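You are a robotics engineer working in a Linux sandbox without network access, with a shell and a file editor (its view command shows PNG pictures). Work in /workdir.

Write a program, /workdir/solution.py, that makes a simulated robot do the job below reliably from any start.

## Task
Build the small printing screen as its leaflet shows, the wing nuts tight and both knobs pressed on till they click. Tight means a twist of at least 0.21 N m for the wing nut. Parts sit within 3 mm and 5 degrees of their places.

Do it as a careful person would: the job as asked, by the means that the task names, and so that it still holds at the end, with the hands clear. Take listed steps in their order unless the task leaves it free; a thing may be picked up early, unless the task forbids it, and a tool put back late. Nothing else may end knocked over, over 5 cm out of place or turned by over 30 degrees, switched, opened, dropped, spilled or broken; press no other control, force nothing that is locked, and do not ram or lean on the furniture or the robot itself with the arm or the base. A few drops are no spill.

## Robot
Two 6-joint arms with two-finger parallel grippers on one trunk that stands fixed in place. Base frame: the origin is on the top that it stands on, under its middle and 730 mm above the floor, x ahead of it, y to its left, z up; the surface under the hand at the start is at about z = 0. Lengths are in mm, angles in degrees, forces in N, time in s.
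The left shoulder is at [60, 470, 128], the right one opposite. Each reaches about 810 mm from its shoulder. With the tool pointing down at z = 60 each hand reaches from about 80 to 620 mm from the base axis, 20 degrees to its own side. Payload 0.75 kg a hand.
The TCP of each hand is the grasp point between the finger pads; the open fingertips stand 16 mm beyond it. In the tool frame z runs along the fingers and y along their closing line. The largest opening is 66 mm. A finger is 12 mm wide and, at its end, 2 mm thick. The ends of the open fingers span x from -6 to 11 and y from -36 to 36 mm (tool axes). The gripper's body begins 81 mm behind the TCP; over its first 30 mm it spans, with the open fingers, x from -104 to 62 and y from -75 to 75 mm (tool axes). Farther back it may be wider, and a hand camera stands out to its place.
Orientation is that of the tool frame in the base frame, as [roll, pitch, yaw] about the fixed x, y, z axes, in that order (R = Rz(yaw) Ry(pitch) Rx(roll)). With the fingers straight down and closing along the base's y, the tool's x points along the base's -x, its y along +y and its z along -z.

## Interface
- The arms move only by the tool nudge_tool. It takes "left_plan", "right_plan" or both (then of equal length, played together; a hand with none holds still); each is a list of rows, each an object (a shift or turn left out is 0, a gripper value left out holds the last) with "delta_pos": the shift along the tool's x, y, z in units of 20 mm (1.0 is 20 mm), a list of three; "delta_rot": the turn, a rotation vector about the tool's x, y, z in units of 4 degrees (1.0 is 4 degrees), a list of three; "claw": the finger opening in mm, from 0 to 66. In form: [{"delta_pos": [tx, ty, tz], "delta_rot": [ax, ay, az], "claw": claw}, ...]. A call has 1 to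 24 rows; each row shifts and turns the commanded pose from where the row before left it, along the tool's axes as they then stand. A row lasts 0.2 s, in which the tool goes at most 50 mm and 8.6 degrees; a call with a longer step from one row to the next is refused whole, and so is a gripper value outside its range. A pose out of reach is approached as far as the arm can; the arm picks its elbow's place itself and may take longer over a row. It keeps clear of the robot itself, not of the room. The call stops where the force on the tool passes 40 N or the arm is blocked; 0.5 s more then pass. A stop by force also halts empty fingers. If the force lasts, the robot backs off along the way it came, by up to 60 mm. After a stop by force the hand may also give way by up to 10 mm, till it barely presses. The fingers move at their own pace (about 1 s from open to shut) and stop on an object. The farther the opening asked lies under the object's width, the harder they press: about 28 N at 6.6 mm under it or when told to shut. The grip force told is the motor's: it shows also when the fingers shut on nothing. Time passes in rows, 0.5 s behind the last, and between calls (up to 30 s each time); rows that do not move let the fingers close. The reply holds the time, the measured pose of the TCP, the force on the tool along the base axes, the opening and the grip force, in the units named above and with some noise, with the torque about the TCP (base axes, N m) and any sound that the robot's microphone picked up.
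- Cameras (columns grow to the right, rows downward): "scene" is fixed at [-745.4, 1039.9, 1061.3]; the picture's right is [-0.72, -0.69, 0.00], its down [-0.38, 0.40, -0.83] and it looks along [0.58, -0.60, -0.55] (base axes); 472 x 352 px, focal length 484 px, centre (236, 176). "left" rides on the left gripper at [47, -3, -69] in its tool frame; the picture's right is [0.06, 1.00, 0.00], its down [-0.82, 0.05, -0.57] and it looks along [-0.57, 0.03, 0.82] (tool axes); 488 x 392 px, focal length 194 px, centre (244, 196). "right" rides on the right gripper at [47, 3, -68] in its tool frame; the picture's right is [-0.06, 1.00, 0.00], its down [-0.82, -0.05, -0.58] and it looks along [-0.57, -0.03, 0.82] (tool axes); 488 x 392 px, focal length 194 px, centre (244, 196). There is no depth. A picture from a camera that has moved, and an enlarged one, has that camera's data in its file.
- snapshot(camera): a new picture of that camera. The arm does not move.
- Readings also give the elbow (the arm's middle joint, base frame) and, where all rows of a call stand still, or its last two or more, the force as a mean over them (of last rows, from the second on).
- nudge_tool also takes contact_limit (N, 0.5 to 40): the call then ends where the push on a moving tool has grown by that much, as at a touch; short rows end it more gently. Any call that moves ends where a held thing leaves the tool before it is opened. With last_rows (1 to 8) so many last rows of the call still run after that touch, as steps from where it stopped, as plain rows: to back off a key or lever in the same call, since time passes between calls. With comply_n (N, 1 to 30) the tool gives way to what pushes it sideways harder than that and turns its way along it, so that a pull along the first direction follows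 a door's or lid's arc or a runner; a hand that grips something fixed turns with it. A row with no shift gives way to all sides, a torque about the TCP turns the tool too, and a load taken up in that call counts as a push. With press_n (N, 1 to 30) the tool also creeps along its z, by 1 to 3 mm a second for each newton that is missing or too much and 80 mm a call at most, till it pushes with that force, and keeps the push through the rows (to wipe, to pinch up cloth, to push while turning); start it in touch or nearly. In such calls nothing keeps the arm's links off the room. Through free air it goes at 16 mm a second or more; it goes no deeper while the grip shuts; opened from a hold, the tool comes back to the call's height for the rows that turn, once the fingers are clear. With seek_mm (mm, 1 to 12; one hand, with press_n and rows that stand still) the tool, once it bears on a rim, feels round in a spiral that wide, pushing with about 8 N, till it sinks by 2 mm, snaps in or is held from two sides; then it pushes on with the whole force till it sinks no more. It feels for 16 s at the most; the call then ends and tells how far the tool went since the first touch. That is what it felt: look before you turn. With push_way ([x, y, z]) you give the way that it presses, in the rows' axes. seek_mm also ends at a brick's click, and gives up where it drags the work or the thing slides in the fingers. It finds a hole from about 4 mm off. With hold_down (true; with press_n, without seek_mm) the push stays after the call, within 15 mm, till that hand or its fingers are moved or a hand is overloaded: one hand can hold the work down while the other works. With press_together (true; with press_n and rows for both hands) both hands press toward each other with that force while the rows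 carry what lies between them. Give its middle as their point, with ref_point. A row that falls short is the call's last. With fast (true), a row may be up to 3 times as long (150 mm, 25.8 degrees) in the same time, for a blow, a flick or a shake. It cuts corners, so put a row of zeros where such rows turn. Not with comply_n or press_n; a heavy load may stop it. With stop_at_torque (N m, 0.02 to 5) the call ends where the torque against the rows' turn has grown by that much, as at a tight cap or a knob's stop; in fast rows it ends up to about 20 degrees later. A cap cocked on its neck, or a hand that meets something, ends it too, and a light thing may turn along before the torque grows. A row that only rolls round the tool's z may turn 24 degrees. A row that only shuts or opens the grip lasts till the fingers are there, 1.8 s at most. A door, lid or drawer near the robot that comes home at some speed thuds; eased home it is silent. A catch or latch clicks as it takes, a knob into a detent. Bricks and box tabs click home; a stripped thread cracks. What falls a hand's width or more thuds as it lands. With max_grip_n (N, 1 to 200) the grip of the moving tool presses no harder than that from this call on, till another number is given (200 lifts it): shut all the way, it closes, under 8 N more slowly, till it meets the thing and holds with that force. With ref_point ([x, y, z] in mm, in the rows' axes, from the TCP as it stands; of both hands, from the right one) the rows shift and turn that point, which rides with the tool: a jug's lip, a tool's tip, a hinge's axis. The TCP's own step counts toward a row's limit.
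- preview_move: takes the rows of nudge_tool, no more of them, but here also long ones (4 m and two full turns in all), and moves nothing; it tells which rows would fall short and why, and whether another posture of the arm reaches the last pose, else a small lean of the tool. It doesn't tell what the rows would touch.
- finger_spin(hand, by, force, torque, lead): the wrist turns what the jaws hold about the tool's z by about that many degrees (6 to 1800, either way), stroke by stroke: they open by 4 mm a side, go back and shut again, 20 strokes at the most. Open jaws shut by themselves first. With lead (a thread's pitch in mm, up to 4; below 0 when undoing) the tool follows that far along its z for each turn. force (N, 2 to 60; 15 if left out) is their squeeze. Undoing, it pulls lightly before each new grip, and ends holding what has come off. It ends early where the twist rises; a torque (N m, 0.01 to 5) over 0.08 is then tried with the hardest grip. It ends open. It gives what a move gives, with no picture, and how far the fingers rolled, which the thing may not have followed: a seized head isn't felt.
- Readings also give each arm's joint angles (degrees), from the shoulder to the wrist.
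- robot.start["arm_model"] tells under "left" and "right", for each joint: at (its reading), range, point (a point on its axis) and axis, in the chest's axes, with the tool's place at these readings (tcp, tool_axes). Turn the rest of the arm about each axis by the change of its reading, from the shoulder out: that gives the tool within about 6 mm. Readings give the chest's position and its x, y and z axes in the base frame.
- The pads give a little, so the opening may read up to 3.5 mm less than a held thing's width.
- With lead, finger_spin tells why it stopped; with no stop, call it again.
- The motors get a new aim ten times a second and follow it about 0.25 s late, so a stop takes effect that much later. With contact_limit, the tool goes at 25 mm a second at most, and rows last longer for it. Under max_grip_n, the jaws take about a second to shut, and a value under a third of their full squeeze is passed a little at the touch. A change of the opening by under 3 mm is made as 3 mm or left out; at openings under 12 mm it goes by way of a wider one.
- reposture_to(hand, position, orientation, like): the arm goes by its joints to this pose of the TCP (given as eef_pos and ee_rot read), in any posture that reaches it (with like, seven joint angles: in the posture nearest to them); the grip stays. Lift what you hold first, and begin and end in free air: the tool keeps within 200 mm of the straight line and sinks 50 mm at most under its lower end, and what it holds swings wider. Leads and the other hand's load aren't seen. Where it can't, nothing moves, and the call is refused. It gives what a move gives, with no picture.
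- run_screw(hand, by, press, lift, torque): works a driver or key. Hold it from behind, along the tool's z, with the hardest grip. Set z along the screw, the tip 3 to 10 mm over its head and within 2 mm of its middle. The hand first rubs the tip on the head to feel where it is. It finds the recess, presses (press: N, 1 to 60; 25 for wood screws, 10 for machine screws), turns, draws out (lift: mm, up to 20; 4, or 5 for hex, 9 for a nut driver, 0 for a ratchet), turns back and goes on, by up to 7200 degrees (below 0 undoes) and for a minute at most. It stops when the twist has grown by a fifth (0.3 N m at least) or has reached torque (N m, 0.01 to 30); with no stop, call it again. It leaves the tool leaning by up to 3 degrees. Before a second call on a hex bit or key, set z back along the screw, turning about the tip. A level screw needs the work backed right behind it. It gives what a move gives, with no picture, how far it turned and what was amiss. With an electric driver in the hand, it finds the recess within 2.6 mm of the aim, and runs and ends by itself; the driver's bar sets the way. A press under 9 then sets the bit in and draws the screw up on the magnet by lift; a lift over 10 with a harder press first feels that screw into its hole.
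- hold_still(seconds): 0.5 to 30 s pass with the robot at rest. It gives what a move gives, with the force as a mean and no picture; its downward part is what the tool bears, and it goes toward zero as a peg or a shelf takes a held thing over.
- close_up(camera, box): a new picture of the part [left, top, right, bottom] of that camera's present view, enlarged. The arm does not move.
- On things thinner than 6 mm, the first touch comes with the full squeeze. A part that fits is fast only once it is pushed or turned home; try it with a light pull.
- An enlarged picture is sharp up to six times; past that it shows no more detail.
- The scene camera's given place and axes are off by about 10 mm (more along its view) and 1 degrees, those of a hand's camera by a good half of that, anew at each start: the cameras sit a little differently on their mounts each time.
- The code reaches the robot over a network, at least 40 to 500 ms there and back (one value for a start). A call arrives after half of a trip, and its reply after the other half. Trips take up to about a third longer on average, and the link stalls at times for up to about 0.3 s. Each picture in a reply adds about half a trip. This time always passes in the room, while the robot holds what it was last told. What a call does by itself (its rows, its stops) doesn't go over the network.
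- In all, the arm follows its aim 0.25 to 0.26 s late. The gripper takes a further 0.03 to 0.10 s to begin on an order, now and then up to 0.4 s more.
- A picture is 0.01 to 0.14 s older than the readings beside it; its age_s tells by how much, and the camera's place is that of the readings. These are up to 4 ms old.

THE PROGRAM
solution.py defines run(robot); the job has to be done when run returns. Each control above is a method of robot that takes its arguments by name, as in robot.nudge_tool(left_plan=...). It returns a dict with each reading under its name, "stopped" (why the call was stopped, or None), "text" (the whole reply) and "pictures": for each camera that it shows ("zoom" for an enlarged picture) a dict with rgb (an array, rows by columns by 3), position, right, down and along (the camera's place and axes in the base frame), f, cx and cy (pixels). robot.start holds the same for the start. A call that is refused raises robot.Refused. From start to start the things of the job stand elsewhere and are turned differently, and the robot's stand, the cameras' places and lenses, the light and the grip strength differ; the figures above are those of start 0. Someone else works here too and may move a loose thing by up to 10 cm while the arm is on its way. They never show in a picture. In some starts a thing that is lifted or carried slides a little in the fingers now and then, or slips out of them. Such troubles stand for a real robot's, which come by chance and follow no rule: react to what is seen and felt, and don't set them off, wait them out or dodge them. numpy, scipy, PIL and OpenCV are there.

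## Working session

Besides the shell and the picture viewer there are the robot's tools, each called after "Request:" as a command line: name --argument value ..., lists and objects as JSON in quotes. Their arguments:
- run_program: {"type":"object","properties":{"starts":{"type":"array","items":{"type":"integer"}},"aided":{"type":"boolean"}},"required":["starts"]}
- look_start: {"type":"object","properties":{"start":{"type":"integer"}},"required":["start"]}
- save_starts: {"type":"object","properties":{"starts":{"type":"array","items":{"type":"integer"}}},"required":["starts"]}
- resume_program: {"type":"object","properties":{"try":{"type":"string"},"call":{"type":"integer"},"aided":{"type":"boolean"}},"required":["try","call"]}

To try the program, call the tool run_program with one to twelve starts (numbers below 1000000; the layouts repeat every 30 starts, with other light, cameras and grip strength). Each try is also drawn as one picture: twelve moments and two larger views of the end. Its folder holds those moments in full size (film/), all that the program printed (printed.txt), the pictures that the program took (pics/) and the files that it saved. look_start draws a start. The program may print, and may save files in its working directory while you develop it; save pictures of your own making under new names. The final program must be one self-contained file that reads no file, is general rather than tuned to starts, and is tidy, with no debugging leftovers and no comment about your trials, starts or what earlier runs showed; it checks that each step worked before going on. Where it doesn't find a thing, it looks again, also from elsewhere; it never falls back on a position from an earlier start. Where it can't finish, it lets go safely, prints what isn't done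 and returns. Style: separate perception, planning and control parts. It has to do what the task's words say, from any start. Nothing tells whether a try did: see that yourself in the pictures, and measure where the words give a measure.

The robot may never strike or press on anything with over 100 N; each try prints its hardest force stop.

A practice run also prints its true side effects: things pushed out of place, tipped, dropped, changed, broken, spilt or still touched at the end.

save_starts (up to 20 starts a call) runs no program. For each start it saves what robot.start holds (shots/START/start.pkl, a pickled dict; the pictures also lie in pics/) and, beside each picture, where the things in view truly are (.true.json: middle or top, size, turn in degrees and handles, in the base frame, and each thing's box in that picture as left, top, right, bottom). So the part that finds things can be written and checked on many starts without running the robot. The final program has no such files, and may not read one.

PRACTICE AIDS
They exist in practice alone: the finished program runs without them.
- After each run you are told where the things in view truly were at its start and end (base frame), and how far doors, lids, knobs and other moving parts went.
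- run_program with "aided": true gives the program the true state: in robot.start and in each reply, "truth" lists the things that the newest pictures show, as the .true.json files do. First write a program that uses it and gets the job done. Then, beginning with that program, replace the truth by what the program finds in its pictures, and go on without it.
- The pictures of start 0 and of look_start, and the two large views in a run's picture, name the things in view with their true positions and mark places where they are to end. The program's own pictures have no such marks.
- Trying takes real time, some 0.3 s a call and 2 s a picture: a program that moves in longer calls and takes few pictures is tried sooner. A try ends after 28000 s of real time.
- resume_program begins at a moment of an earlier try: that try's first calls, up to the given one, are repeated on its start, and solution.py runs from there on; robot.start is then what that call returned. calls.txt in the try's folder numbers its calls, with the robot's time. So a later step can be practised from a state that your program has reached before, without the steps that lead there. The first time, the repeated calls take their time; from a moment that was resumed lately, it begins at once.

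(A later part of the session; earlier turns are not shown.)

View /workdir/pics/m.png

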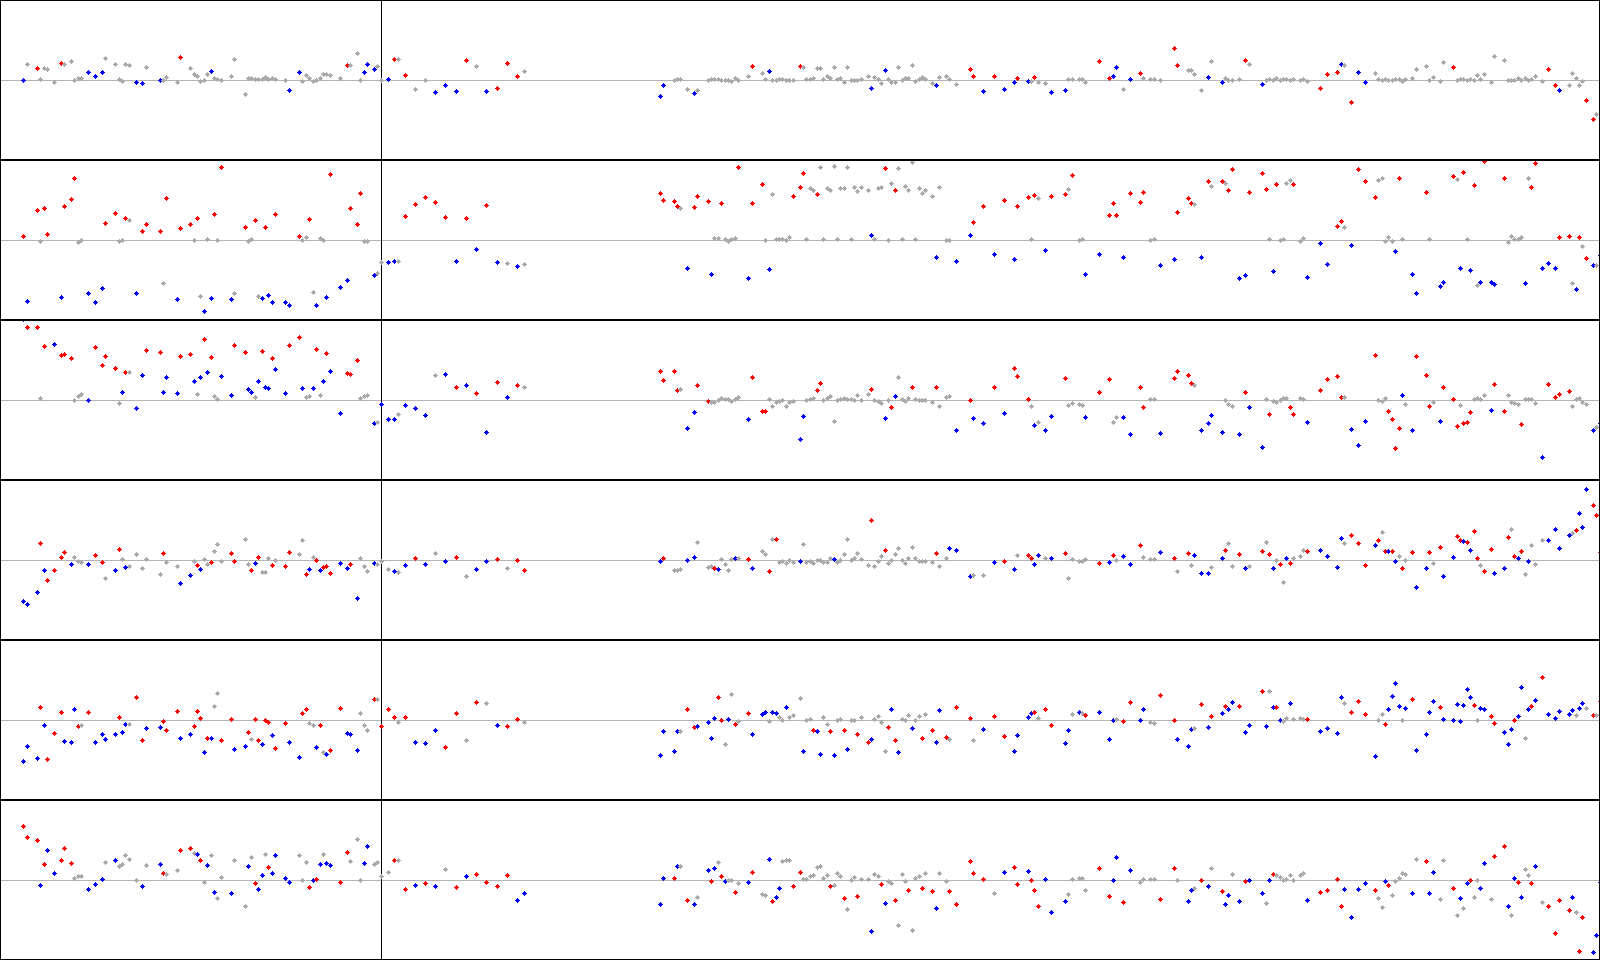

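```bash
cd /workdir; cat > dev/jl4.py <<'EOF'
from dv import *
L=pickle.load(open(glob.glob(f'/workdir/runs/{sys.argv[1]}*')[0]+'/calls.pkl','rb'))
def replay(step):
    cmd={}; out=[]; seg=0; last={}
    for k,(name,kw,r) in enumerate(L):
        if name=='reposture_to':
            s=kw['hand']; cmd[s]=pose(Rotation.from_euler('xyz',kw['orientation'],degrees=True).as_matrix(),kw['position'])
        elif name=='nudge_tool':
            s='left' if 'left_plan' in kw else 'right'
            if s not in cmd: continue
            for row in kw[s+'_plan']: cmd[s]=step(cmd[s],np.array(row.get('delta_rot',[0,0,0.])),np.array(row.get('delta_pos',[0,0,0.])))
        else: continue
        a=object.__new__(Arm); a.side=s; a.take(r)
        if r['stopped']: cmd[s]=a.read
        aim=solve_joints(s,cmd[s])
        if aim is not None: out.append((k+1,s,name,aim-a.q-a.slack(a.q)[0],pose_error(cmd[s],forward(s,a.q+a.slack(a.q)[0]))))
    return out
V={'plain':lambda C,r,p:C@pose(rot_of(4*r),20*p),'r2':lambda C,r,p:C@pose(rot_of(4*r.round(2)),20*p.round(2)),'r3':lambda C,r,p:C@pose(rot_of(4*r.round(3)),20*p.round(3)),
'dead':lambda C,r,p:C@pose(rot_of(4*r*(norm(r)>.02)),20*p)}
for n,f in V.items():
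    o=replay(f); print(n,np.mean([np.abs(x[3]) for x in o],0).round(3))
o=replay(V['plain'])
for x in o:
    if x[1]=='left' and (x[2]!='nudge_tool' or 1020<x[0]<1200 and x[0]%4==0): print(x[0],x[2][:3],x[3],x[4])
EOF
python3 dev/jl4.py 035 | head -60; python3 - <<'EOF'
import pickle
L=pickle.load(open('/workdir/runs/035_start0/calls.pkl','rb'))
print(set(l for n,kw,r in L for l in r['text'].split('\n') if not l.startswith(('left_','right_','chest','clock','row','truth')) and n=='nudge_tool' and len(l)<300))
print([r['text'][:600] for n,kw,r in L if n=='preview_move'][5])
print([r['text'][-600:] for n,kw,r in L if n=='reposture_to'][3])
EOF
```

```text
plain [0.12 0.59 0.34 0.15 0.26 0.24]
r2 [0.26 0.62 0.73 0.28 0.75 0.46]
r3 [0.13 0.6  0.35 0.17 0.26 0.27]
dead [0.21 0.73 0.55 0.38 0.36 0.8 ]
1 rep [ 0.01  0.7  -0.41  0.06  0.28 -0.05] [ 1.32 -0.84 -2.89  0.42  0.39  0.05]
165 rep [-0.01 -0.45 -0.37 -0.03  0.11 -0.03] [ 1.57 -1.08  4.4  -0.38 -0.6   0.03]
762 rep [-0.01 -0.41 -0.09 -0.03 -0.11  0.06] [ 0.88 -0.74  2.96 -0.34 -0.5  -0.07]
1024 nud [-0.   -0.57 -0.03 -0.15  0.23  0.1 ] [-0.53 -0.16  5.77 -0.41 -0.   -0.09]
1028 nud [0.01 1.03 0.02 0.03 0.04 0.02] [ -0.33   1.44 -10.47   1.04   0.31  -0.02]
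1032 nud [-0.   -0.02  0.03  0.07  0.03  0.08] [ 0.09  0.24  0.01  0.05 -0.07 -0.1 ]
1040 nud [ 0.1  -0.45  0.36  0.07 -0.16 -0.18] [-1.33  0.42 -0.13  0.08 -0.17  0.29]
1044 nud [ 0.28  0.34  0.05  0.39  0.4  -0.47] [-2.37  0.72 -1.93 -0.15  0.85  0.31]
1056 nud [-0.    1.12 -0.03  0.51  0.1  -0.5 ] [  0.38   2.12 -12.21   1.18   0.37   0.36]
1060 nud [ 0.01 -0.22 -0.88 -0.03  0.67 -0.02] [ 0.94 -1.39  7.18 -0.38 -0.19  0.03]
1080 nud [ 0.01  1.23 -0.42  0.34  0.26 -0.52] [  0.57   0.97 -11.01   0.97   0.48   0.4 ]
1084 nud [ 0.08 -0.82  0.03  0.02 -0.   -0.  ] [ 1.23 -0.14  8.75 -0.66 -0.43  0.08]
1088 nud [-0.04 -0.76 -0.2   0.19  0.06 -0.36] [ 0.6  -0.69  9.59 -0.75 -0.5   0.26]
1092 nud [ 0.35  1.12 -0.21 -0.15 -0.23  0.61] [  3.02   1.53 -10.38   0.62   0.26  -0.16]
1096 nud [ 0.02  0.01 -0.09  0.03  0.06 -0.05] [ 0.35  0.01  0.4  -0.01 -0.02  0.06]
1100 nud [ 0.01  0.96  0.    0.26  0.25 -0.07] [ -0.39   2.11 -10.86   1.15   0.45   0.  ]
1108 nud [-0.19  0.05  0.1   0.21  0.16 -0.38] [-1.39 -0.89 -0.95 -0.08  0.41 -0.03]
1112 nud [ 0.12 -0.8  -0.11  0.48  0.18 -0.32] [ 0.88  1.21  3.23  0.35 -0.59  0.  ]
1116 nud [-0.37 -0.33 -0.07  1.27  0.2  -1.7 ] [-1.02 -0.06  0.59  0.28  0.39  0.18]
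1120 rep [-0.01 -0.29 -0.42  0.14  0.34 -0.05] [ 1.34  0.34  3.05  0.14 -0.36 -0.16]
1124 nud [-0.15  0.75 -0.74  0.11  0.39 -0.04] [ 2.43 -1.1  -0.3   0.21  0.36 -0.08]
1136 nud [-0.29 -0.36 -0.26  0.09  0.13  0.15] [-1.52 -1.48  4.49 -0.21 -0.44 -0.41]
1148 nud [ 0.06 -0.35  0.42 -0.12 -0.1  -0.05] [-1.47  0.97 -0.19 -0.11  0.05  0.11]
1160 nud [-0.01 -0.5   0.19  0.07  0.01 -0.28] [-1.54  0.59  1.73 -0.01 -0.31  0.26]
{"left joints allow a turn about the tool's z of: [20.0, -320.0]", "right joints allow a turn about the tool's z of: [140.0, -200.0]", "right joints allow a turn about the tool's z of: [120.0, -230.0]", "left joints allow a turn about the tool's z of: [10.0, -330.0]", "right joints allow a turn about the tool's z of: [320.0, -20.0]", "right joints allow a turn about the tool's z of: [170.0, -170.0]", "left joints allow a turn about the tool's z of: [40.0, -300.0]", "left joints allow a turn about the tool's z of: [60.0, -290.0]", "right joints allow a turn about the tool's z of: [150.0, -200.0]", "right joints allow a turn about the tool's z of: [190.0, -150.0]", "left joints allow a turn about the tool's z of: [90.0, -250.0]", "right joints allow a turn about the tool's z of: [200.0, -150.0]", "right joints allow a turn about the tool's z of: [100.0, -240.0]", "left joints allow a turn about the tool's z of: [240.0, -100.0]", "left joints allow a turn about the tool's z of: [30.0, -310.0]", "left joints allow a turn about the tool's z of: [180.0, -170.0]", "right joints allow a turn about the tool's z of: [320.0, -30.0]", "left joints allow a turn about the tool's z of: [210.0, -140.0]", "left joints allow a turn about the tool's z of: [20.0, -330.0]", "left joints allow a turn about the tool's z of: [110.0, -230.0]", "left joints allow a turn about the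 tool's z of: [160.0, -190.0]", "left joints allow a turn about the tool's z of: [200.0, -150.0]", "right joints allow a turn about the tool's z of: [110.0, -230.0]", "right joints allow a turn about the tool's z of: [110.0, -240.0]", "left joints allow a turn about the tool's z of: [150.0, -200.0]", "left joints allow a turn about the tool's z of: [100.0, -250.0]", "left joints allow a turn about the tool's z of: [100.0, -190.0]", "left joints allow a turn about the tool's z of: [310.0, -30.0]", "left joints allow a turn about the tool's z of: [170.0, -180.0]", "right joints allow a turn about the tool's z of: [170.0, -180.0]", "left joints allow a turn about the tool's z of: [140.0, -210.0]", "left joints allow a turn about the tool's z of: [130.0, -210.0]", "right joints allow a turn about the tool's z of: [310.0, -30.0]", "left joints allow a turn about the tool's z of: [190.0, -150.0]", "right joints allow a turn about the tool's z of: [130.0, -210.0]", "right joints allow a turn about the tool's z of: [120.0, -220.0]", "left joints allow a turn about the tool's z of: [140.0, -200.0]", "left joints allow a turn about the tool's z of: [10.0, -340.0]", "right joints allow a turn about the tool's z of: [340.0, 0.0]", "left joints allow a turn about the tool's z of: [200.0, -140.0]", "right joints allow a turn about the tool's z of: [290.0, -50.0]", "right joints allow a turn about the tool's z of: [10.0, -330.0]", "left joints allow a turn about the tool's z of: [90.0, -190.0]", "right joints allow a turn about the tool's z of: [30.0, -310.0]", "left joints allow a turn about the tool's z of: [230.0, -110.0]", "left joints allow a turn about the tool's z of: [150.0, -190.0]", "left joints allow a turn about the tool's z of: [90.0, -180.0]", "right joints allow a turn about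 the tool's z of: [20.0, -320.0]", "left joints allow a turn about the tool's z of: [240.0, -110.0]", "left joints allow a turn about the tool's z of: [320.0, -30.0]", "left joints allow a turn about the tool's z of: [100.0, -240.0]", 'stopped in row 9 (left hand): the held thing left the tool; the commanded pose is now the measured one', "left joints allow a turn about the tool's z of: [220.0, -120.0]", "left joints allow a turn about the tool's z of: [160.0, -180.0]", "left joints allow a turn about the tool's z of: [120.0, -230.0]", "left joints allow a turn about the tool's z of: [170.0, -170.0]", "left joints allow a turn about the tool's z of: [110.0, -240.0]", "left joints allow a turn about the tool's z of: [180.0, -160.0]", "right joints allow a turn about the tool's z of: [330.0, -10.0]", "left joints allow a turn about the tool's z of: [320.0, -20.0]", "left joints allow a turn about the tool's z of: [50.0, -300.0]", "right joints allow a turn about the tool's z of: [280.0, -60.0]", "right joints allow a turn about the tool's z of: [150.0, -190.0]"}
every row is in reach
]
left_contact_force: [0.4, 0.5, -0.2]
left_moment: [0.02, 0.03, -0.01]
left_finger_gap: 40.0
left_finger_force: 0.0
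left_joint angles: [15.0, -7.8, 0.0, 98.4, -2.3, 89.8, 0.0]
left_elbow: [78.1, 465.0, 433.2]
right_eef_pos: [191.8, -185.1, 83.0]
right_ee_rot: [-178.0, 11.6, -155.9]
right_contact_force: [0.7, 0.7, -3.9]
right_moment: [0.16, -0.09, 0.06]
right_finger_gap: 52.0
right_finger_force: 0.1
right_joint angles: [71.4, -5.2, 0.0, 125.9, -12.3, 53.5, 54.4]
right_elbow: [70.2, -439.1, 432.1]
chest position: [-0.1, 0.0, 127.9]
chest axes: [[1.0, 0.0, 0.0], [0.0, 1.0, 0.0], [0.0, 0.0, 1.0]]
```

```bash
cd /workdir; cat > dev/jl5.py <<'EOF'
from jl import *
O=joint_log(sys.argv[1])
L=pickle.load(open(glob.glob(f'/workdir/runs/{sys.argv[1]}*')[0]+'/calls.pkl','rb'))
ev=[(k+1,kw.get('hand','stop')) for k,(n,kw,r) in enumerate(L) if n=='reposture_to' or r.get('stopped')]
print(ev)
cuts=[e[0] for e in ev]+[len(L)]
for side in ('left','right'):
  for a,b in zip(cuts,cuts[1:]):
    D=[o for o in O if o['side']==side and a<o['k']<b and o['z']>90]
    if len(D)<8: continue
    E=np.array([pose_error(forward(side,o['aim']),forward(side,o['q']+o['mid']+np.sign(o['dq'])*o['half']*.6)) for o in D])
    print(side,a,b,len(D),np.median(E,0),np.std(E,0))
# drift of the idle arm
for k in [e[0] for e in ev][:8]:
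    print(k,[(s[0],np.array(L[k-1][2][s+'_eef_pos'])-L[k-2][2].get(s+'_eef_pos',0),L[k-2][2].get(s+'_contact_force'),L[k-1][2][s+'_contact_force']) for s in ('left','right')])
EOF
python3 dev/jl5.py 035
```

```text
[(1, 'left'), (4, 'right'), (163, 'stop'), (165, 'left'), (525, 'right'), (762, 'left'), (1120, 'left'), (1226, 'right'), (1336, 'right'), (1442, 'right'), (1548, 'right'), (1658, 'right'), (1765, 'right'), (1847, 'right')]
left 4 163 27 [-0.03 -0.98 -1.48 -0.15  0.09  0.09] [0.99 0.99 2.22 0.2  0.29 0.21]
left 165 525 17 [-0.21  0.14  0.57 -0.05 -0.06  0.02] [0.78 1.15 1.89 0.19 0.23 0.18]
left 525 762 13 [-0.41  0.56  0.48 -0.01  0.16  0.07] [1.16 1.03 1.63 0.13 0.23 0.16]
left 762 1120 24 [ 0.43  0.    0.01 -0.06  0.    0.05] [1.04 0.83 1.77 0.21 0.22 0.17]
left 1120 1226 17 [ 0.16 -0.7   0.01  0.03 -0.04 -0.09] [0.97 0.46 1.11 0.15 0.19 0.18]
left 1226 1336 15 [ 0.52 -0.86  0.03 -0.09 -0.09 -0.06] [0.84 0.98 1.64 0.24 0.25 0.13]
left 1336 1442 16 [ 0.42 -0.57  1.1  -0.02 -0.03 -0.03] [0.8  1.23 2.41 0.3  0.21 0.19]
left 1442 1548 15 [ 0.88 -1.3   1.28 -0.03 -0.07  0.  ] [0.92 1.23 2.61 0.36 0.31 0.17]
left 1548 1658 15 [ 1.79 -1.02  2.13 -0.08 -0.02 -0.11] [1.06 0.78 1.82 0.26 0.26 0.18]
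left 1658 1765 16 [ 2.01 -0.33  3.18 -0.06 -0.09  0.08] [0.93 0.58 1.52 0.14 0.2  0.2 ]
left 1765 1847 13 [ 1.2  -0.45  3.87  0.04 -0.1  -0.04] [0.8  0.78 1.98 0.26 0.28 0.19]
right 4 163 28 [-0.2   0.79 -1.57  0.06  0.01  0.05] [1.09 0.79 1.74 0.17 0.24 0.13]
right 165 525 13 [ 0.44  0.34  0.27  0.05 -0.28 -0.2 ] [0.62 0.64 1.58 0.19 0.22 0.18]
right 525 762 16 [-0.31  0.21 -0.49  0.02 -0.01 -0.06] [0.76 0.47 1.68 0.19 0.19 0.17]
right 762 1120 14 [ 0.35  0.16 -1.1   0.04  0.05  0.04] [0.84 0.62 1.26 0.16 0.23 0.12]
right 1120 1226 14 [-0.07  0.01 -0.48 -0.04  0.01  0.11] [1.14 0.93 1.75 0.17 0.26 0.14]
right 1226 1336 18 [ 0.13  0.61 -0.12  0.02 -0.03  0.03] [1.02 0.87 1.89 0.19 0.29 0.13]
right 1336 1442 16 [ 0.2   0.15 -0.21  0.08 -0.1   0.04] [0.89 0.92 1.15 0.2  0.21 0.14]
right 1442 1548 16 [ 0.2   0.51  0.04  0.07 -0.05 -0.06] [0.9  1.05 1.46 0.21 0.2  0.15]
right 1548 1658 18 [0.65 0.02 1.36 0.08 0.02 0.05] [1.16 0.86 1.54 0.17 0.24 0.13]
right 1658 1765 16 [-0.13  0.22  0.44  0.09 -0.03 -0.02] [0.77 0.99 1.88 0.13 0.15 0.12]
right 1765 1847 14 [ 0.41 -0.13  0.22  0.02  0.06  0.04] [0.88 0.87 1.75 0.12 0.24 0.2 ]
1 [('l', array([  -0.7, -200.9,  -16.8]), [1.1, -0.7, -0.5], [-5.3, 3.2, -2.6]), ('r', array([-105.7,  278.1,  -22.5]), [5.2, 2.1, 0.8], [-0.9, -0.6, 0.2])]
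4 [('l', array([-0.1, -0.1,  0. ]), [5.2, -0.7, 2.3], [4.9, -2.0, 1.3]), ('r', array([-0.7, -1.2,  8.5]), [-0.4, -0.6, -0.4], [-3.4, -5.3, -2.4])]
163 [('l', array([359.3, 305.2,  88.4]), None, [0.6, -0.3, 1.0]), ('r', array([ 369.4, -390.5,  230.1]), None, [2.2, -0.4, 1.3])]
165 [('l', array([-3.8,  2.3,  4.1]), [0.0, -0.7, 0.2], [0.9, -0.6, -2.9]), ('r', array([0., 0., 0.]), [2.0, -0.4, 1.6], [0.2, 0.6, 1.5])]
525 [('l', array([0., 0., 0.]), [0.7, 0.1, 0.0], [0.4, 0.5, -0.2]), ('r', array([-1.5, -4.5,  4.4]), [1.0, 1.7, -3.2], [0.7, 0.7, -3.9])]
762 [('l', array([-3.2,  2.1,  4.9]), [0.9, 0.6, -2.8], [-0.6, -0.1, -3.5]), ('r', array([0., 0., 0.]), [-0.5, 0.3, -0.9], [0.5, 0.4, 1.0])]
1120 [('l', array([-4. , -0.8,  8.4]), [-0.5, 0.6, -3.3], [0.7, 0.5, -3.6]), ('r', array([0., 0., 0.]), [0.1, 0.1, -0.1], [-0.2, -0.1, -0.6])]
1226 [('l', array([0., 0., 0.]), [-1.8, -0.4, -0.6], [-1.8, 0.5, -1.3]), ('r', array([-2.4, -2.3,  4.6]), [-4.6, -4.9, -0.5], [-2.8, -3.1, -2.4])]
```

```bash
cd /workdir; python3 dev/jl.py 035 857 867; python3 dev/jl.py 035 1053 1063;  python3 dev/jl.py 035 1076 1086; cat dev/t_probe.py
```

```text
858 l 6 da [ 0.2   2.48  2.45 -0.53 -5.38  0.33] dq [ 0.02  2.59  2.72 -0.08 -5.46 -0.16] lead [-0.    0.7  -0.02 -0.13 -0.04  0.17]
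859 l 3 da [ 0.   -1.57  0.02  0.13 -0.63  0.17] dq [-0.01 -0.25  0.05  0.11 -0.33  0.36] lead [ 0.01 -0.62 -0.04 -0.11 -0.34 -0.03]
860 l 2 da [-0.01  0.62  0.04  0.11 -0.13 -0.36] dq [-0.01 -0.03  0.04  0.15 -0.5  -0.6 ] lead [ 0.01  0.03 -0.04 -0.15  0.03  0.21]
861 l 3 da [-0.01 -0.03  0.04 -0.23  0.5   0.22] dq [-0.01 -0.04  0.01 -0.2   0.12  0.1 ] lead [ 0.01  0.04 -0.01 -0.17  0.41  0.33]
862 l 2 da [-0.01  0.76  0.01  0.17  0.06  0.14] dq [ 0.    0.12 -0.03 -0.    0.47  0.4 ] lead [-0.    0.67  0.03  0.   -0.01  0.07]
863 l 3 da [ 0.   -0.67 -0.03 -0.   -0.45 -0.21] dq [ 0.01 -0.01 -0.01  0.09 -0.01 -0.12] lead [-0.01  0.01  0.01 -0.09 -0.45 -0.02]
864 l 2 da [ 0.01 -0.01 -0.01 -0.17 -0.19  0.02] dq [ 0.01  0.02 -0.   -0.06 -0.65  0.02] lead [-0.01 -0.02  0.   -0.2   0.01 -0.02]
865 l 3 da [ 0.01  0.02 -0.    0.2   0.52  0.02] dq [ 0.02 -0.01  0.03 -0.01  0.06  0.01] lead [-0.02  0.01 -0.03  0.01  0.47 -0.01]
866 l 2 da [ 0.02 -0.01  0.03 -0.27  0.12  0.01] dq [-0.02 -0.02 -0.02 -0.29  0.67  0.22] lead [ 0.02  0.02  0.02  0.02 -0.09 -0.22]
867 l 4 da [-0.02  1.86 -0.01 -0.02  0.1   0.22] dq [ 0.    0.57 -0.04 -0.03  0.03  0.05] lead [-0.    1.32  0.05  0.03 -0.02 -0.05]
[0.17 0.56 0.47 0.2  0.28 0.17]
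1054 l 7 da [ 0.28  2.04  4.14 -0.4  -6.64  0.81] dq [ 0.11  2.35  2.92 -0.76 -5.88  0.93] lead [ 0.13  0.77  0.81  0.26 -0.67 -0.19]
1055 l 3 da [-0.13  0.34 -0.81  0.27  0.67 -0.15] dq [-0.01  0.03  0.01  0.16  0.01  0.  ] lead [ 0.01  1.08 -0.01  0.36 -0.01 -0.34]
1056 l 2 da [-0.01  0.07  0.01  0.14  0.01 -0.16] dq [ 0.    0.02  0.03 -0.01 -0.1   0.  ] lead [-0.    1.12 -0.03  0.51  0.1  -0.5 ]
1057 l 2 da [ 0.   -1.12  0.03  0.15  0.28 -0.14] dq [-0.    0.02 -0.03  0.49  0.47 -0.61] lead [ 0.   -0.02  0.03  0.16 -0.08 -0.03]
1058 l 3 da [-0.    0.02 -0.03 -0.59 -0.48  0.41] dq [ 0.   -0.05  0.22 -0.58 -0.75  0.49] lead [-0.    0.05 -0.22  0.16  0.19 -0.11]
1059 l 2 da [ 0.   -0.05  0.22  0.42  0.09 -0.28] dq [ 0.01  0.02  0.35  0.43 -0.14 -0.11] lead [-0.01 -0.02 -0.35  0.15  0.42 -0.28]
1060 l 2 da [ 0.01 -1.13  0.35 -0.36 -0.63  0.28] dq [-0.01 -0.94  0.88 -0.18 -0.88  0.02] lead [ 0.01 -0.22 -0.88 -0.03  0.67 -0.02]
1061 l 3 da [-0.01  1.65  0.88  0.03 -0.85  0.02] dq [-0.02  0.31  0.52 -0.06 -0.43 -0.02] lead [ 0.02  1.12 -0.52  0.06  0.24  0.02]
1062 l 3 da [-0.02 -1.12 -0.27  0.32 -0.24 -0.02] dq [ 0.03 -0.01 -0.87  0.53  0.02 -0.12] lead [-0.03  0.01  0.08 -0.16 -0.01  0.12]
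1063 l 4 da [ 0.03  2.   -0.07  0.16  0.02 -0.12] dq [-0.01  0.47  0.09  0.   -0.21 -0.09] lead [ 0.01  1.53 -0.09 -0.    0.21  0.09]
[0.17 0.56 0.47 0.2  0.28 0.17]
1077 l 7 da [ 0.06  4.53  1.57 -0.46 -4.85  0.6 ] dq [ 0.15  2.61  1.77 -0.8  -4.83  1.1 ] lead [ 0.22  1.15  0.01  0.04 -0.01 -0.15]
1078 l 3 da [-0.22 -0.04 -0.01  0.61 -0.49 -0.51] dq [ 0.01  0.02  0.49  0.22 -0.77 -0.02] lead [-0.01  1.09 -0.49  0.43  0.27 -0.64]
1079 l 3 da [ 0.01 -2.14  0.49  0.12 -0.46 -0.16] dq [-0.01 -0.54  0.11  0.2  -0.15 -0.47] lead [ 0.01 -0.51 -0.1   0.35 -0.03 -0.33]
1080 l 3 da [-0.01  1.93  0.1  -0.35  0.03 -0.13] dq [-0.01  0.19  0.42 -0.34 -0.26  0.07] lead [ 0.01  1.23 -0.42  0.34  0.26 -0.52]
1081 l 3 da [-0.01 -1.23  0.42  0.38 -0.58 -0.15] dq [ 0.02 -0.01  0.41  0.39 -0.87 -0.6 ] lead [-0.02  0.01 -0.41  0.32  0.55 -0.07]
1082 l 3 da [ 0.02 -0.93  0.41 -0.61 -0.55  0.57] dq [-0.02 -0.37  0.23 -0.46 -0.4   0.51] lead [ 0.02 -0.55 -0.23  0.17  0.41 -0.01]
1083 l 3 da [-0.02  1.84  0.23  0.55  0.05 -0.41] dq [ 0.01  0.31 -0.    0.21  0.19 -0.1 ] lead [-0.01  0.99  0.    0.51  0.27 -0.32]
1084 l 2 da [ 0.01 -1.82 -0.    0.1  -0.27  0.32] dq [-0.08 -0.01 -0.03  0.59  0.    0.  ] lead [ 0.08 -0.82  0.03  0.02 -0.   -0.  ]
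1085 l 3 da [-0.08 -0.09 -0.03 -0.13  0.   -0.63] dq [-0.01 -0.14 -0.01 -0.01 -0.2  -0.49] lead [ 0.01 -0.77  0.01 -0.1   0.21 -0.15]
1086 l 4 da [-0.01  2.52 -0.01  0.1  -0.2   0.15] dq [-0.09  0.32 -0.07  0.2  -0.18 -0.3 ] lead [ 0.09  1.42  0.07 -0.2   0.18  0.3 ]
[0.17 0.56 0.47 0.2  0.28 0.17]
import pickle,re
def run(robot):
    arms={s:Arm(robot,s) for s in ('left','right')}
    for A in arms.values():
        A.sync(); A.swing(from_shoulder(A.side,8,300,270))
    rng=np.random.default_rng(0); out=[]
    for n in range(260):
        A=arms[('left','right')[n%2]]; sg=-1 if A.side=='left' else 1
        r=rng.uniform(300,560); z=rng.choice([15,40,100,200]); turn=rng.uniform(-160,160); lean=rng.choice([0,0,0,-25,25,40]) 
        Ts=[from_shoulder(A.side,az,r,z,turn,lean) for az in np.r_[45,np.linspace(52,92,21)]]
        if not all(within_limits(solve_joints(A.side,T),2) for T in Ts): continue
        mid=from_shoulder(A.side,25,300,200,turn/2,0); rows=[]; c=A.command
        for T in [mid]+Ts:
            D=inverse(c)@T; c=T; rows.append(dict(delta_pos=(D[:3,3]/20).tolist(),delta_rot=(vector_of(D[:3,:3])/4).tolist()))
        rep=robot.preview_move(**{A.side+'_plan':rows})
        if len(out)<3: print({k:v for k,v in rep.items() if k!='pictures'})
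        out.append((A.side,Ts,rep['text'],(r,z,turn,lean)))
    pickle.dump(out,open('log.pkl','wb'))
```

```bash
cd /workdir; cat > dev/jl6.py <<'EOF'
from jl import *
O=joint_log(sys.argv[1])
L=pickle.load(open(glob.glob(f'/workdir/runs/{sys.argv[1]}*')[0]+'/calls.pkl','rb'))
ims=[]
for o in O:
    r=L[o['k']-1][2]; s=o['side']; J=jacobian(s,o['q'])
    o['tau']=-(np.degrees(J[:3]).T@np.array(r[s+'_contact_force'])/1000+J[3:].T@np.array(r[s+'_moment']))
    o['lead']=o['aim']-o['q']-o['mid']
for side in ('left','right'):
  for j in range(6):
    D=[o for o in O if o['side']==side and o['k']<1120 and o['rows']>1]
    x=np.array([o['lead'][j] for o in D]); y=np.array([o['tau'][j] for o in D]); c=np.polyfit(x,y,1); print(side,j,c,np.std(y-np.polyval(c,x)).round(3),np.std(y).round(3))
    im=np.full((300,300,3),255,np.uint8); cv2.line(im,(150,0),(150,300),(200,200,200)); cv2.line(im,(0,150),(300,150),(200,200,200))
    for o,a,b in zip(D,x,y): d=o['dq'][j]; cv2.circle(im,(int(150+a*110),int(150-b/np.std(y)*45)),1,(0,0,255) if d>.12 else (255,0,0) if d<-.12 else (0,150,0),-1)
    cv2.rectangle(im,(0,0),(299,299),(0,0,0)); ims.append(im)
sheet(ims,6,scale=.9)
for o in O:
    if 858<=o['k']<=867 or 1055<=o['k']<=1060: print(o['k'],o['lead'],o['tau'])
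EOF
python3 dev/jl6.py 035
```

```text
left 0 [ 0.27 -0.01] 0.271 0.275
left 1 [1. 0.] 0.94 1.177
left 2 [ 1.11 -0.02] 1.147 1.241
left 3 [0.06 0.  ] 0.117 0.118
left 4 [0.39 0.04] 0.854 0.863
left 5 [ 0.01 -0.  ] 0.032 0.032
right 0 [ 0.68 -0.01] 0.262 0.278
right 1 [2.27 0.22] 1.458 2.116
right 2 [2.38 0.69] 1.432 1.662
right 3 [0.08 0.04] 0.131 0.133
right 4 [ 0.48 -0.03] 0.766 0.783
right 5 [ 0.03 -0.01] 0.037 0.039
858 [-0.    0.7  -0.02 -0.13 -0.04  0.17] [ 0.02  0.37  0.85 -0.06  0.3  -0.02]
859 [ 0.01 -0.62 -0.04 -0.11 -0.34 -0.03] [-0.09 -0.83  0.79 -0.16  0.77 -0.03]
860 [ 0.01  0.03 -0.04 -0.15  0.03  0.21] [-0.02  0.18  0.44  0.1   0.28  0.05]
861 [ 0.01  0.04 -0.01 -0.17  0.41  0.33] [-0.31 -0.25  0.79 -0.08  0.75  0.02]
862 [-0.    0.67  0.03  0.   -0.01  0.07] [-0.1  -0.03 -0.78 -0.01 -0.37 -0.01]
863 [-0.01  0.01  0.01 -0.09 -0.45 -0.02] [-0.26 -0.22 -0.21 -0.02 -0.15  0.04]
864 [-0.01 -0.02  0.   -0.2   0.01 -0.02] [ 0.05 -0.33  0.52 -0.07  0.35 -0.03]
865 [-0.02  0.01 -0.03  0.01  0.47 -0.01] [ 0.07 -0.56  0.63  0.14  0.76  0.07]
866 [ 0.02  0.02  0.02  0.02 -0.09 -0.22] [-0.21 -0.8  -0.8  -0.15 -0.07 -0.01]
867 [-0.    1.32  0.05  0.03 -0.02 -0.05] [ 0.05  3.07  0.57 -0.05 -0.91 -0.02]
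1055 [ 0.01  1.08 -0.01  0.36 -0.01 -0.34] [ 0.62  0.1  -0.71  0.21 -0.68  0.  ]
1056 [-0.    1.12 -0.03  0.51  0.1  -0.5 ] [-0.33  0.47 -0.1  -0.05 -0.35  0.03]
1057 [ 0.   -0.02  0.03  0.16 -0.08 -0.03] [-0.41 -1.17 -1.07 -0.06 -0.41  0.02]
1058 [-0.    0.05 -0.22  0.16  0.19 -0.11] [ 0.71  0.67  2.19  0.14  1.57 -0.01]
1059 [-0.01 -0.02 -0.35  0.15  0.42 -0.28] [-0.17  0.55  2.32  0.01  1.75  0.03]
1060 [ 0.01 -0.22 -0.88 -0.03  0.67 -0.02] [-0.24 -0.28  2.3  -0.09  2.03 -0.01]
```

View /workdir/pics/m.png

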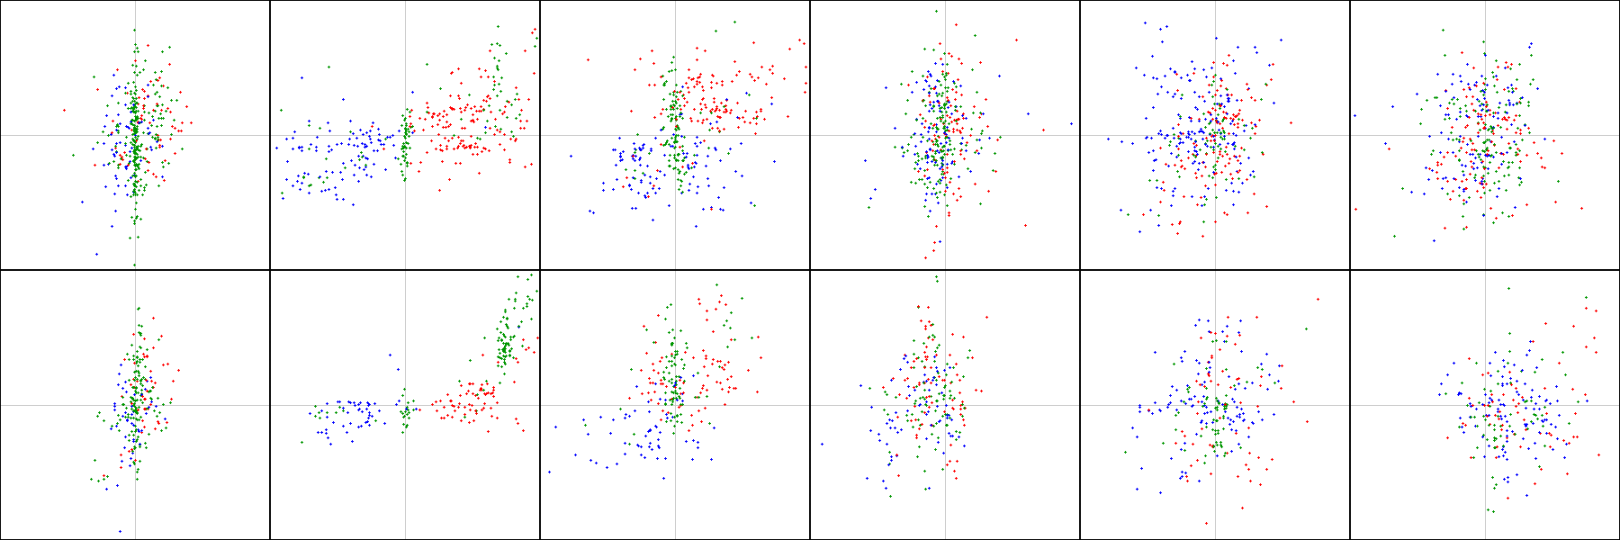

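```bash
cd /workdir; wc -l src/*.py; cat src/h_arm.py
```

```text
   174 src/a_geometry.py
   193 src/b_models.py
   147 src/b_parts.py
   143 src/c_edges.py
   118 src/d_calibration.py
    48 src/e_detect.py
   130 src/e_map.py
    94 src/e_stock.py
   136 src/f_paths.py
   132 src/g_grips.py
   302 src/g_plan.py
   247 src/h_arm.py
   463 src/i_skills.py
   235 src/j_job.py
  2562 total
# ======================================================================================
# Control: one arm
# ======================================================================================


COMPLIANCE = np.array([0.126, 0.126, 0.115, 0.7, 0.43, 1.0])


class Blocked(Exception):
    """A move could not be planned, or was stopped on its way."""


def read_pose(reply, side):
    R = Rotation.from_euler("xyz", reply[side + "_ee_rot"], degrees=True).as_matrix()
    return pose(R, reply[side + "_eef_pos"])


class Arm:
    """Moves a hand to true poses, making up for the joints' offsets and their friction."""

    JOINT_SETS = [np.array(s, bool) for s in itertools.product((0, 1), repeat=6) if any(s)]

    def __init__(self, robot, side, room):
        self.robot, self.side, self.room = robot, side, room
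        self.take(robot.start)
        self.calibration = Calibration(side, self.read, camera_pose(robot.start["pictures"][side]))
        self.command = self.read
        self.aim, self.in_step = self.q, False
        self.sounds = ""
        first = robot.start["pictures"][side]
        self.lens = (first["f"], np.array([first["cx"], first["cy"]]), np.array(first["rgb"].shape[1::-1], float))

    def take(self, reply):
        side = self.side
        self.reply = {key: value for key, value in reply.items() if key != "pictures"}
        self.read = read_pose(reply, side)
        self.gap, self.squeeze = reply[side + "_finger_gap"], reply[side + "_finger_force"]
        rough = np.array(reply[side + "_joint angles"])[[0, 1, 3, 4, 5, 6]] * JOINT_SIGN[side]
        weight = 1 / np.array([0.08, 0.08, 0.08, 0.04, 0.04, 0.04])
        J = jacobian(side, rough) * weight[:, None]
        miss = weight * pose_error(self.read, forward(side, rough))
        self.q = rough + np.linalg.solve(J.T @ J + np.eye(6) / 0.04 ** 2, J.T @ miss)

    @property
    def tool(self):
        return self.calibration.tool(self.q)

    def slack(self, q):
        """Middle and half width of the range of commands within which a joint stays at q."""
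        load = gravity_load(self.side, q)
        middle = np.array([0, -0.2, 0, 0, 0, 0]) - load * COMPLIANCE
        return middle, np.array([0.17, 0.23 + 0.081 * abs(load[1]), 0.47, 0.2, 0.28, 0.17])

    def joints(self, tool):
        q = self.calibration.joints(tool)
        if not within_limits(q, -3):
            raise Blocked("a pose is out of reach")
        return q

    def rows_to(self, aims):
        """Rows for a list of joint commands, split where a step is too long for one row."""
        rows, command, last = [], self.command, self.aim
        for aim in aims:
            for parts in itertools.count(1):
                poses = [command] + [forward(self.side, q) for q in np.linspace(last, aim, parts + 1)[1:]]
                steps = [inverse(a) @ b for a, b in zip(poses, poses[1:])]
                turns = [vector_of(step[:3, :3]) for step in steps]
                if max(norm(step[:3, 3]) for step in steps) < 48 and max(map(norm, turns)) < 8.3:
                    break
                if parts > 60:
                    raise Blocked("the command is too far from the joints")
            rows += [({"delta_pos": (step[:3, 3] / 20).tolist(), "delta_rot": (turn / 4).tolist()}, end, q)
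                     for step, turn, end, q in zip(steps, turns, poses[1:], np.linspace(last, aim, parts + 1)[1:])]
            command, last = poses[-1], aim
        return rows

    def play(self, rows, **options):
        reply = self.robot.nudge_tool(**{self.side + "_plan": rows}, **options)
        self.take(reply)
        self.sounds += str(reply.get("heard", ""))
        stopped = reply["stopped"] or ("out of reach" in reply["text"] and "the hand fell short of a pose")
        if stopped:
            self.aim = self.q + self.slack(self.q)[0]
            self.command, self.in_step = forward(self.side, self.aim), False
        return stopped

    def send(self, aims, rest=0, claw=None, check=False, **options):
        """Plays joint commands; raises Blocked where the robot stops them."""
        rows = self.rows_to(aims)
        rows += [({}, *(rows[-1][1:] if rows else (self.command, self.aim)))] * rest
        if claw is not None:
            rows[0] = (dict(rows[0][0], claw=float(claw)), *rows[0][1:])
        for k in range(0, len(rows), 24):
            batch = rows[k:k + 24]
            plan = [row for row, _, _ in batch]
            if check and "would fall short" in self.robot.preview_move(**{self.side + "_plan": plan})["text"]:
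                raise Blocked("a move would fall short")
            stopped = self.play(plan, **options)
            if stopped:
                raise Blocked(stopped)
            self.command, self.aim = batch[-1][1:]

    def follow(self, path, rest=0, claw=None):
        """Goes through joint readings; each command leads its joint by the friction."""
        aims, last, lead = [], self.q, np.zeros(6)
        for q in path:
            middle, half = self.slack(q)
            lead = np.where(np.abs(q - last) > 0.02, np.sign(q - last), lead)
            last = np.where(np.abs(q - last) > 0.02, q, last)
            aims.append(q + middle + 0.85 * lead * half)
        self.send(aims, rest, claw, check=norm(path[-1] - self.q) > 8)

    def sync(self):
        """Makes the robot's command known, by a short move up in free air."""
        swung = [forward(self.side, self.q - (0, a, -b, 0, 0, 0)) for a, b in ((2, 0), (6, 4), (12, 8))]
        for goal in [shift(z=15) @ self.read] + swung:
            turn = Rotation.from_matrix(goal[:3, :3]).as_euler("xyz", degrees=True)
            if within_limits(solve_joints(self.side, goal), -3):
                try:
                    self.take(self.robot.reposture_to(hand=self.side, position=goal[:3, 3].tolist(), orientation=turn.tolist(),
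                                                      like=list(self.reply[self.side + "_joint angles"])))
                except self.robot.Refused:
                    continue
                self.command, self.aim, self.in_step = goal, solve_joints(self.side, goal), True
                return

    def line(self, goal, step=10.0, rest=0, claw=None):
        """A straight move that slows down toward its end."""
        start = self.tool
        miss = pose_error(goal, start)
        count = int(np.ceil(max(norm(miss[:3]) / step, norm(miss[3:]) / 5, 1)))
        self.follow([self.joints(blend(start, goal, t)) for t in eased(count)], rest, claw)

    def swing(self, goal, step=40.0, rest=0, claw=None, load=TIP):
        """A move round the shoulder, for long ways at a safe height."""
        path = self.room.route(self.side, self.q, self.joints(goal), load, step)
        if path is None:
            raise Blocked("no clear way to a pose")
        self.follow(path, rest, claw)

    def above(self, tool, rise):
        """The pose this much higher: straight above, or swung up by the shoulder where that is out of reach."""
        straight = shift(z=rise) @ tool
        if within_limits(self.calibration.joints(straight), 1):
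            return straight
        return self.swung_up(tool, rise)

    def swung_up(self, tool, rise):
        q = self.joints(tool)
        q[1] += rise / jacobian(self.side, q)[2, 1]
        return self.calibration.tool(q)

    def settle(self, goal, across=0.5, height=1.0, tilt=1.2, yaw=1.0, tries=6):
        """Nudges the fewest and finest joints till the tool is within these limits of the goal."""
        limits = np.array([across, across, height, tilt, tilt, yaw])
        extra, joints = np.zeros((2, 6)), np.arange(6)
        for attempt in range(tries + 1):
            miss = pose_error(goal, self.tool) / limits
            worst = max(norm(miss[:2]), abs(miss[2]), norm(miss[3:5]), abs(miss[5]))
            if worst < 1 or attempt == tries:
                return worst
            J = jacobian(self.side, self.q) / limits[:, None]
            turn = min((self.joint_step(J, miss, chosen) for chosen in self.JOINT_SETS), key=lambda s: s[0])[1]
            way, start = np.sign(turn), self.q
            middle, half = self.slack(start)
            edge = start + middle + way * (half + extra[(way > 0) * 1, joints])
            count = int(np.clip(np.ceil(np.abs(turn).max() / 0.3), 1, 6))
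            self.send([edge + 0.9 * turn * t for t in np.arange(1, count + 1) / count], rest=1)
            gone = (self.q - start) * way
            short = np.abs(turn) - gone
            extra[(way > 0) * 1, joints] += np.abs(way) * np.where(
                gone < 0.03, np.clip(0.7 * short, 0.05, 0.2), np.clip(0.5 * short, -0.15, 0.15))

    @staticmethod
    def joint_step(J, miss, chosen):
        """The turn of the chosen joints that best removes a miss, and the miss to be expected after it."""
        turn = np.zeros(6)
        turn[chosen] = np.linalg.solve(J[:, chosen].T @ J[:, chosen] + 0.05 * np.eye(chosen.sum()),
                                       J[:, chosen].T @ miss)
        scatter = np.minimum(0.1, 0.04 + 0.4 * np.abs(turn)) * chosen * np.linalg.norm(J, axis=0)
        return np.sum((J @ turn - miss) ** 2) + np.sum(scatter ** 2), turn

    def dip(self, depth, force=0.0, rows=3):
        """Lowers the tool by the shoulder alone, which keeps it on its line, then presses with this force."""
        goal = self.q.copy()
        goal[1] += depth / -jacobian(self.side, self.q)[2, 1]
        middle, half = self.slack(goal)
        start, end = self.aim, goal + middle + (0, half[1], 0, 0, 0, 0) + self.give(goal, force)
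        self.send([start + (end - start) * t for t in np.arange(1, rows + 1) / rows], rest=1)

    def give(self, q, force):
        """How far the commands must lead the joints for the tool to press down with this force."""
        return -COMPLIANCE * np.degrees(jacobian(self.side, q)[2]) * force / 1000

    def roll(self, angle, step=23.0, **options):
        """Turns the tool about its own axis; tells whether it was stopped on the way."""
        count = int(np.ceil(abs(angle) / step))
        stopped = self.play([{"delta_rot": [0, 0, angle / count / 4]}] * count, **options)
        if not stopped:
            self.aim = self.aim + (0, 0, 0, 0, 0, angle)
            self.command = self.command @ pose(rot_z(angle))
        return stopped

    def relax(self):
        """Takes the push off all joints."""
        self.send([self.q + self.slack(self.q)[0]])

    def wiggle(self, reach, rounds=2):
        """Circles the tool by the base and the wrist, and keeps the shoulder's push."""
        middle, half = self.slack(self.q)
        used = np.eye(6)[[0, 4]]
        sway = used * (half + reach / np.maximum(np.linalg.norm(jacobian(self.side, self.q)[:2], axis=0), 1))
        centre = np.where(used.any(0), self.q + middle, self.aim)
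        angles = np.radians(np.arange(1, 8 * rounds + 1) * 45)
        self.send([centre + np.array([np.sin(a), np.cos(a)]) @ sway for a in angles] + [centre], rest=1)

        self.play([{"claw": float(opening)}, {}])
        return self.gap

    @property
    def torque(self):
        """The torque (N m) about the upright axis that resists a clockwise turn."""
        return self.reply[self.side + "_moment"][2]

    def picture_of(self, data, blockers=()):
        q = self.calibration.joints_of_picture(data)
        tool = self.calibration.tool(q)
        picture = Picture(data, tool @ self.calibration.mount(), finger_blockers(tool, self.gap) + list(blockers))
        picture.q, picture.tool = q, tool
        return picture

    def look(self):
        return self.picture_of(self.robot.snapshot(camera=self.side)["pictures"][self.side])

    def enlarged(self, points, camera):
        """The data of a close-up that holds these points, as seen from this camera pose."""
        focus, centre, size = self.lens
        Y = apply(inverse(camera), points)
        uv = np.clip(focus * Y[:, :2] / np.maximum(Y[:, 2:], 1) + centre, 0, size)
        half = size / 2 * np.clip(((uv.max(0) - uv.min(0) + 6) / size).max(), 1 / 6, 1)
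        middle = np.clip((uv.max(0) + uv.min(0)) / 2, half, size - half)
        box = np.r_[middle - half, middle + half].tolist()
        return self.robot.close_up(camera=self.side, box=box)["pictures"]["zoom"]

    def look_closely(self, points):
        return self.picture_of(self.enlarged(points, self.tool @ self.calibration.mount()))
```

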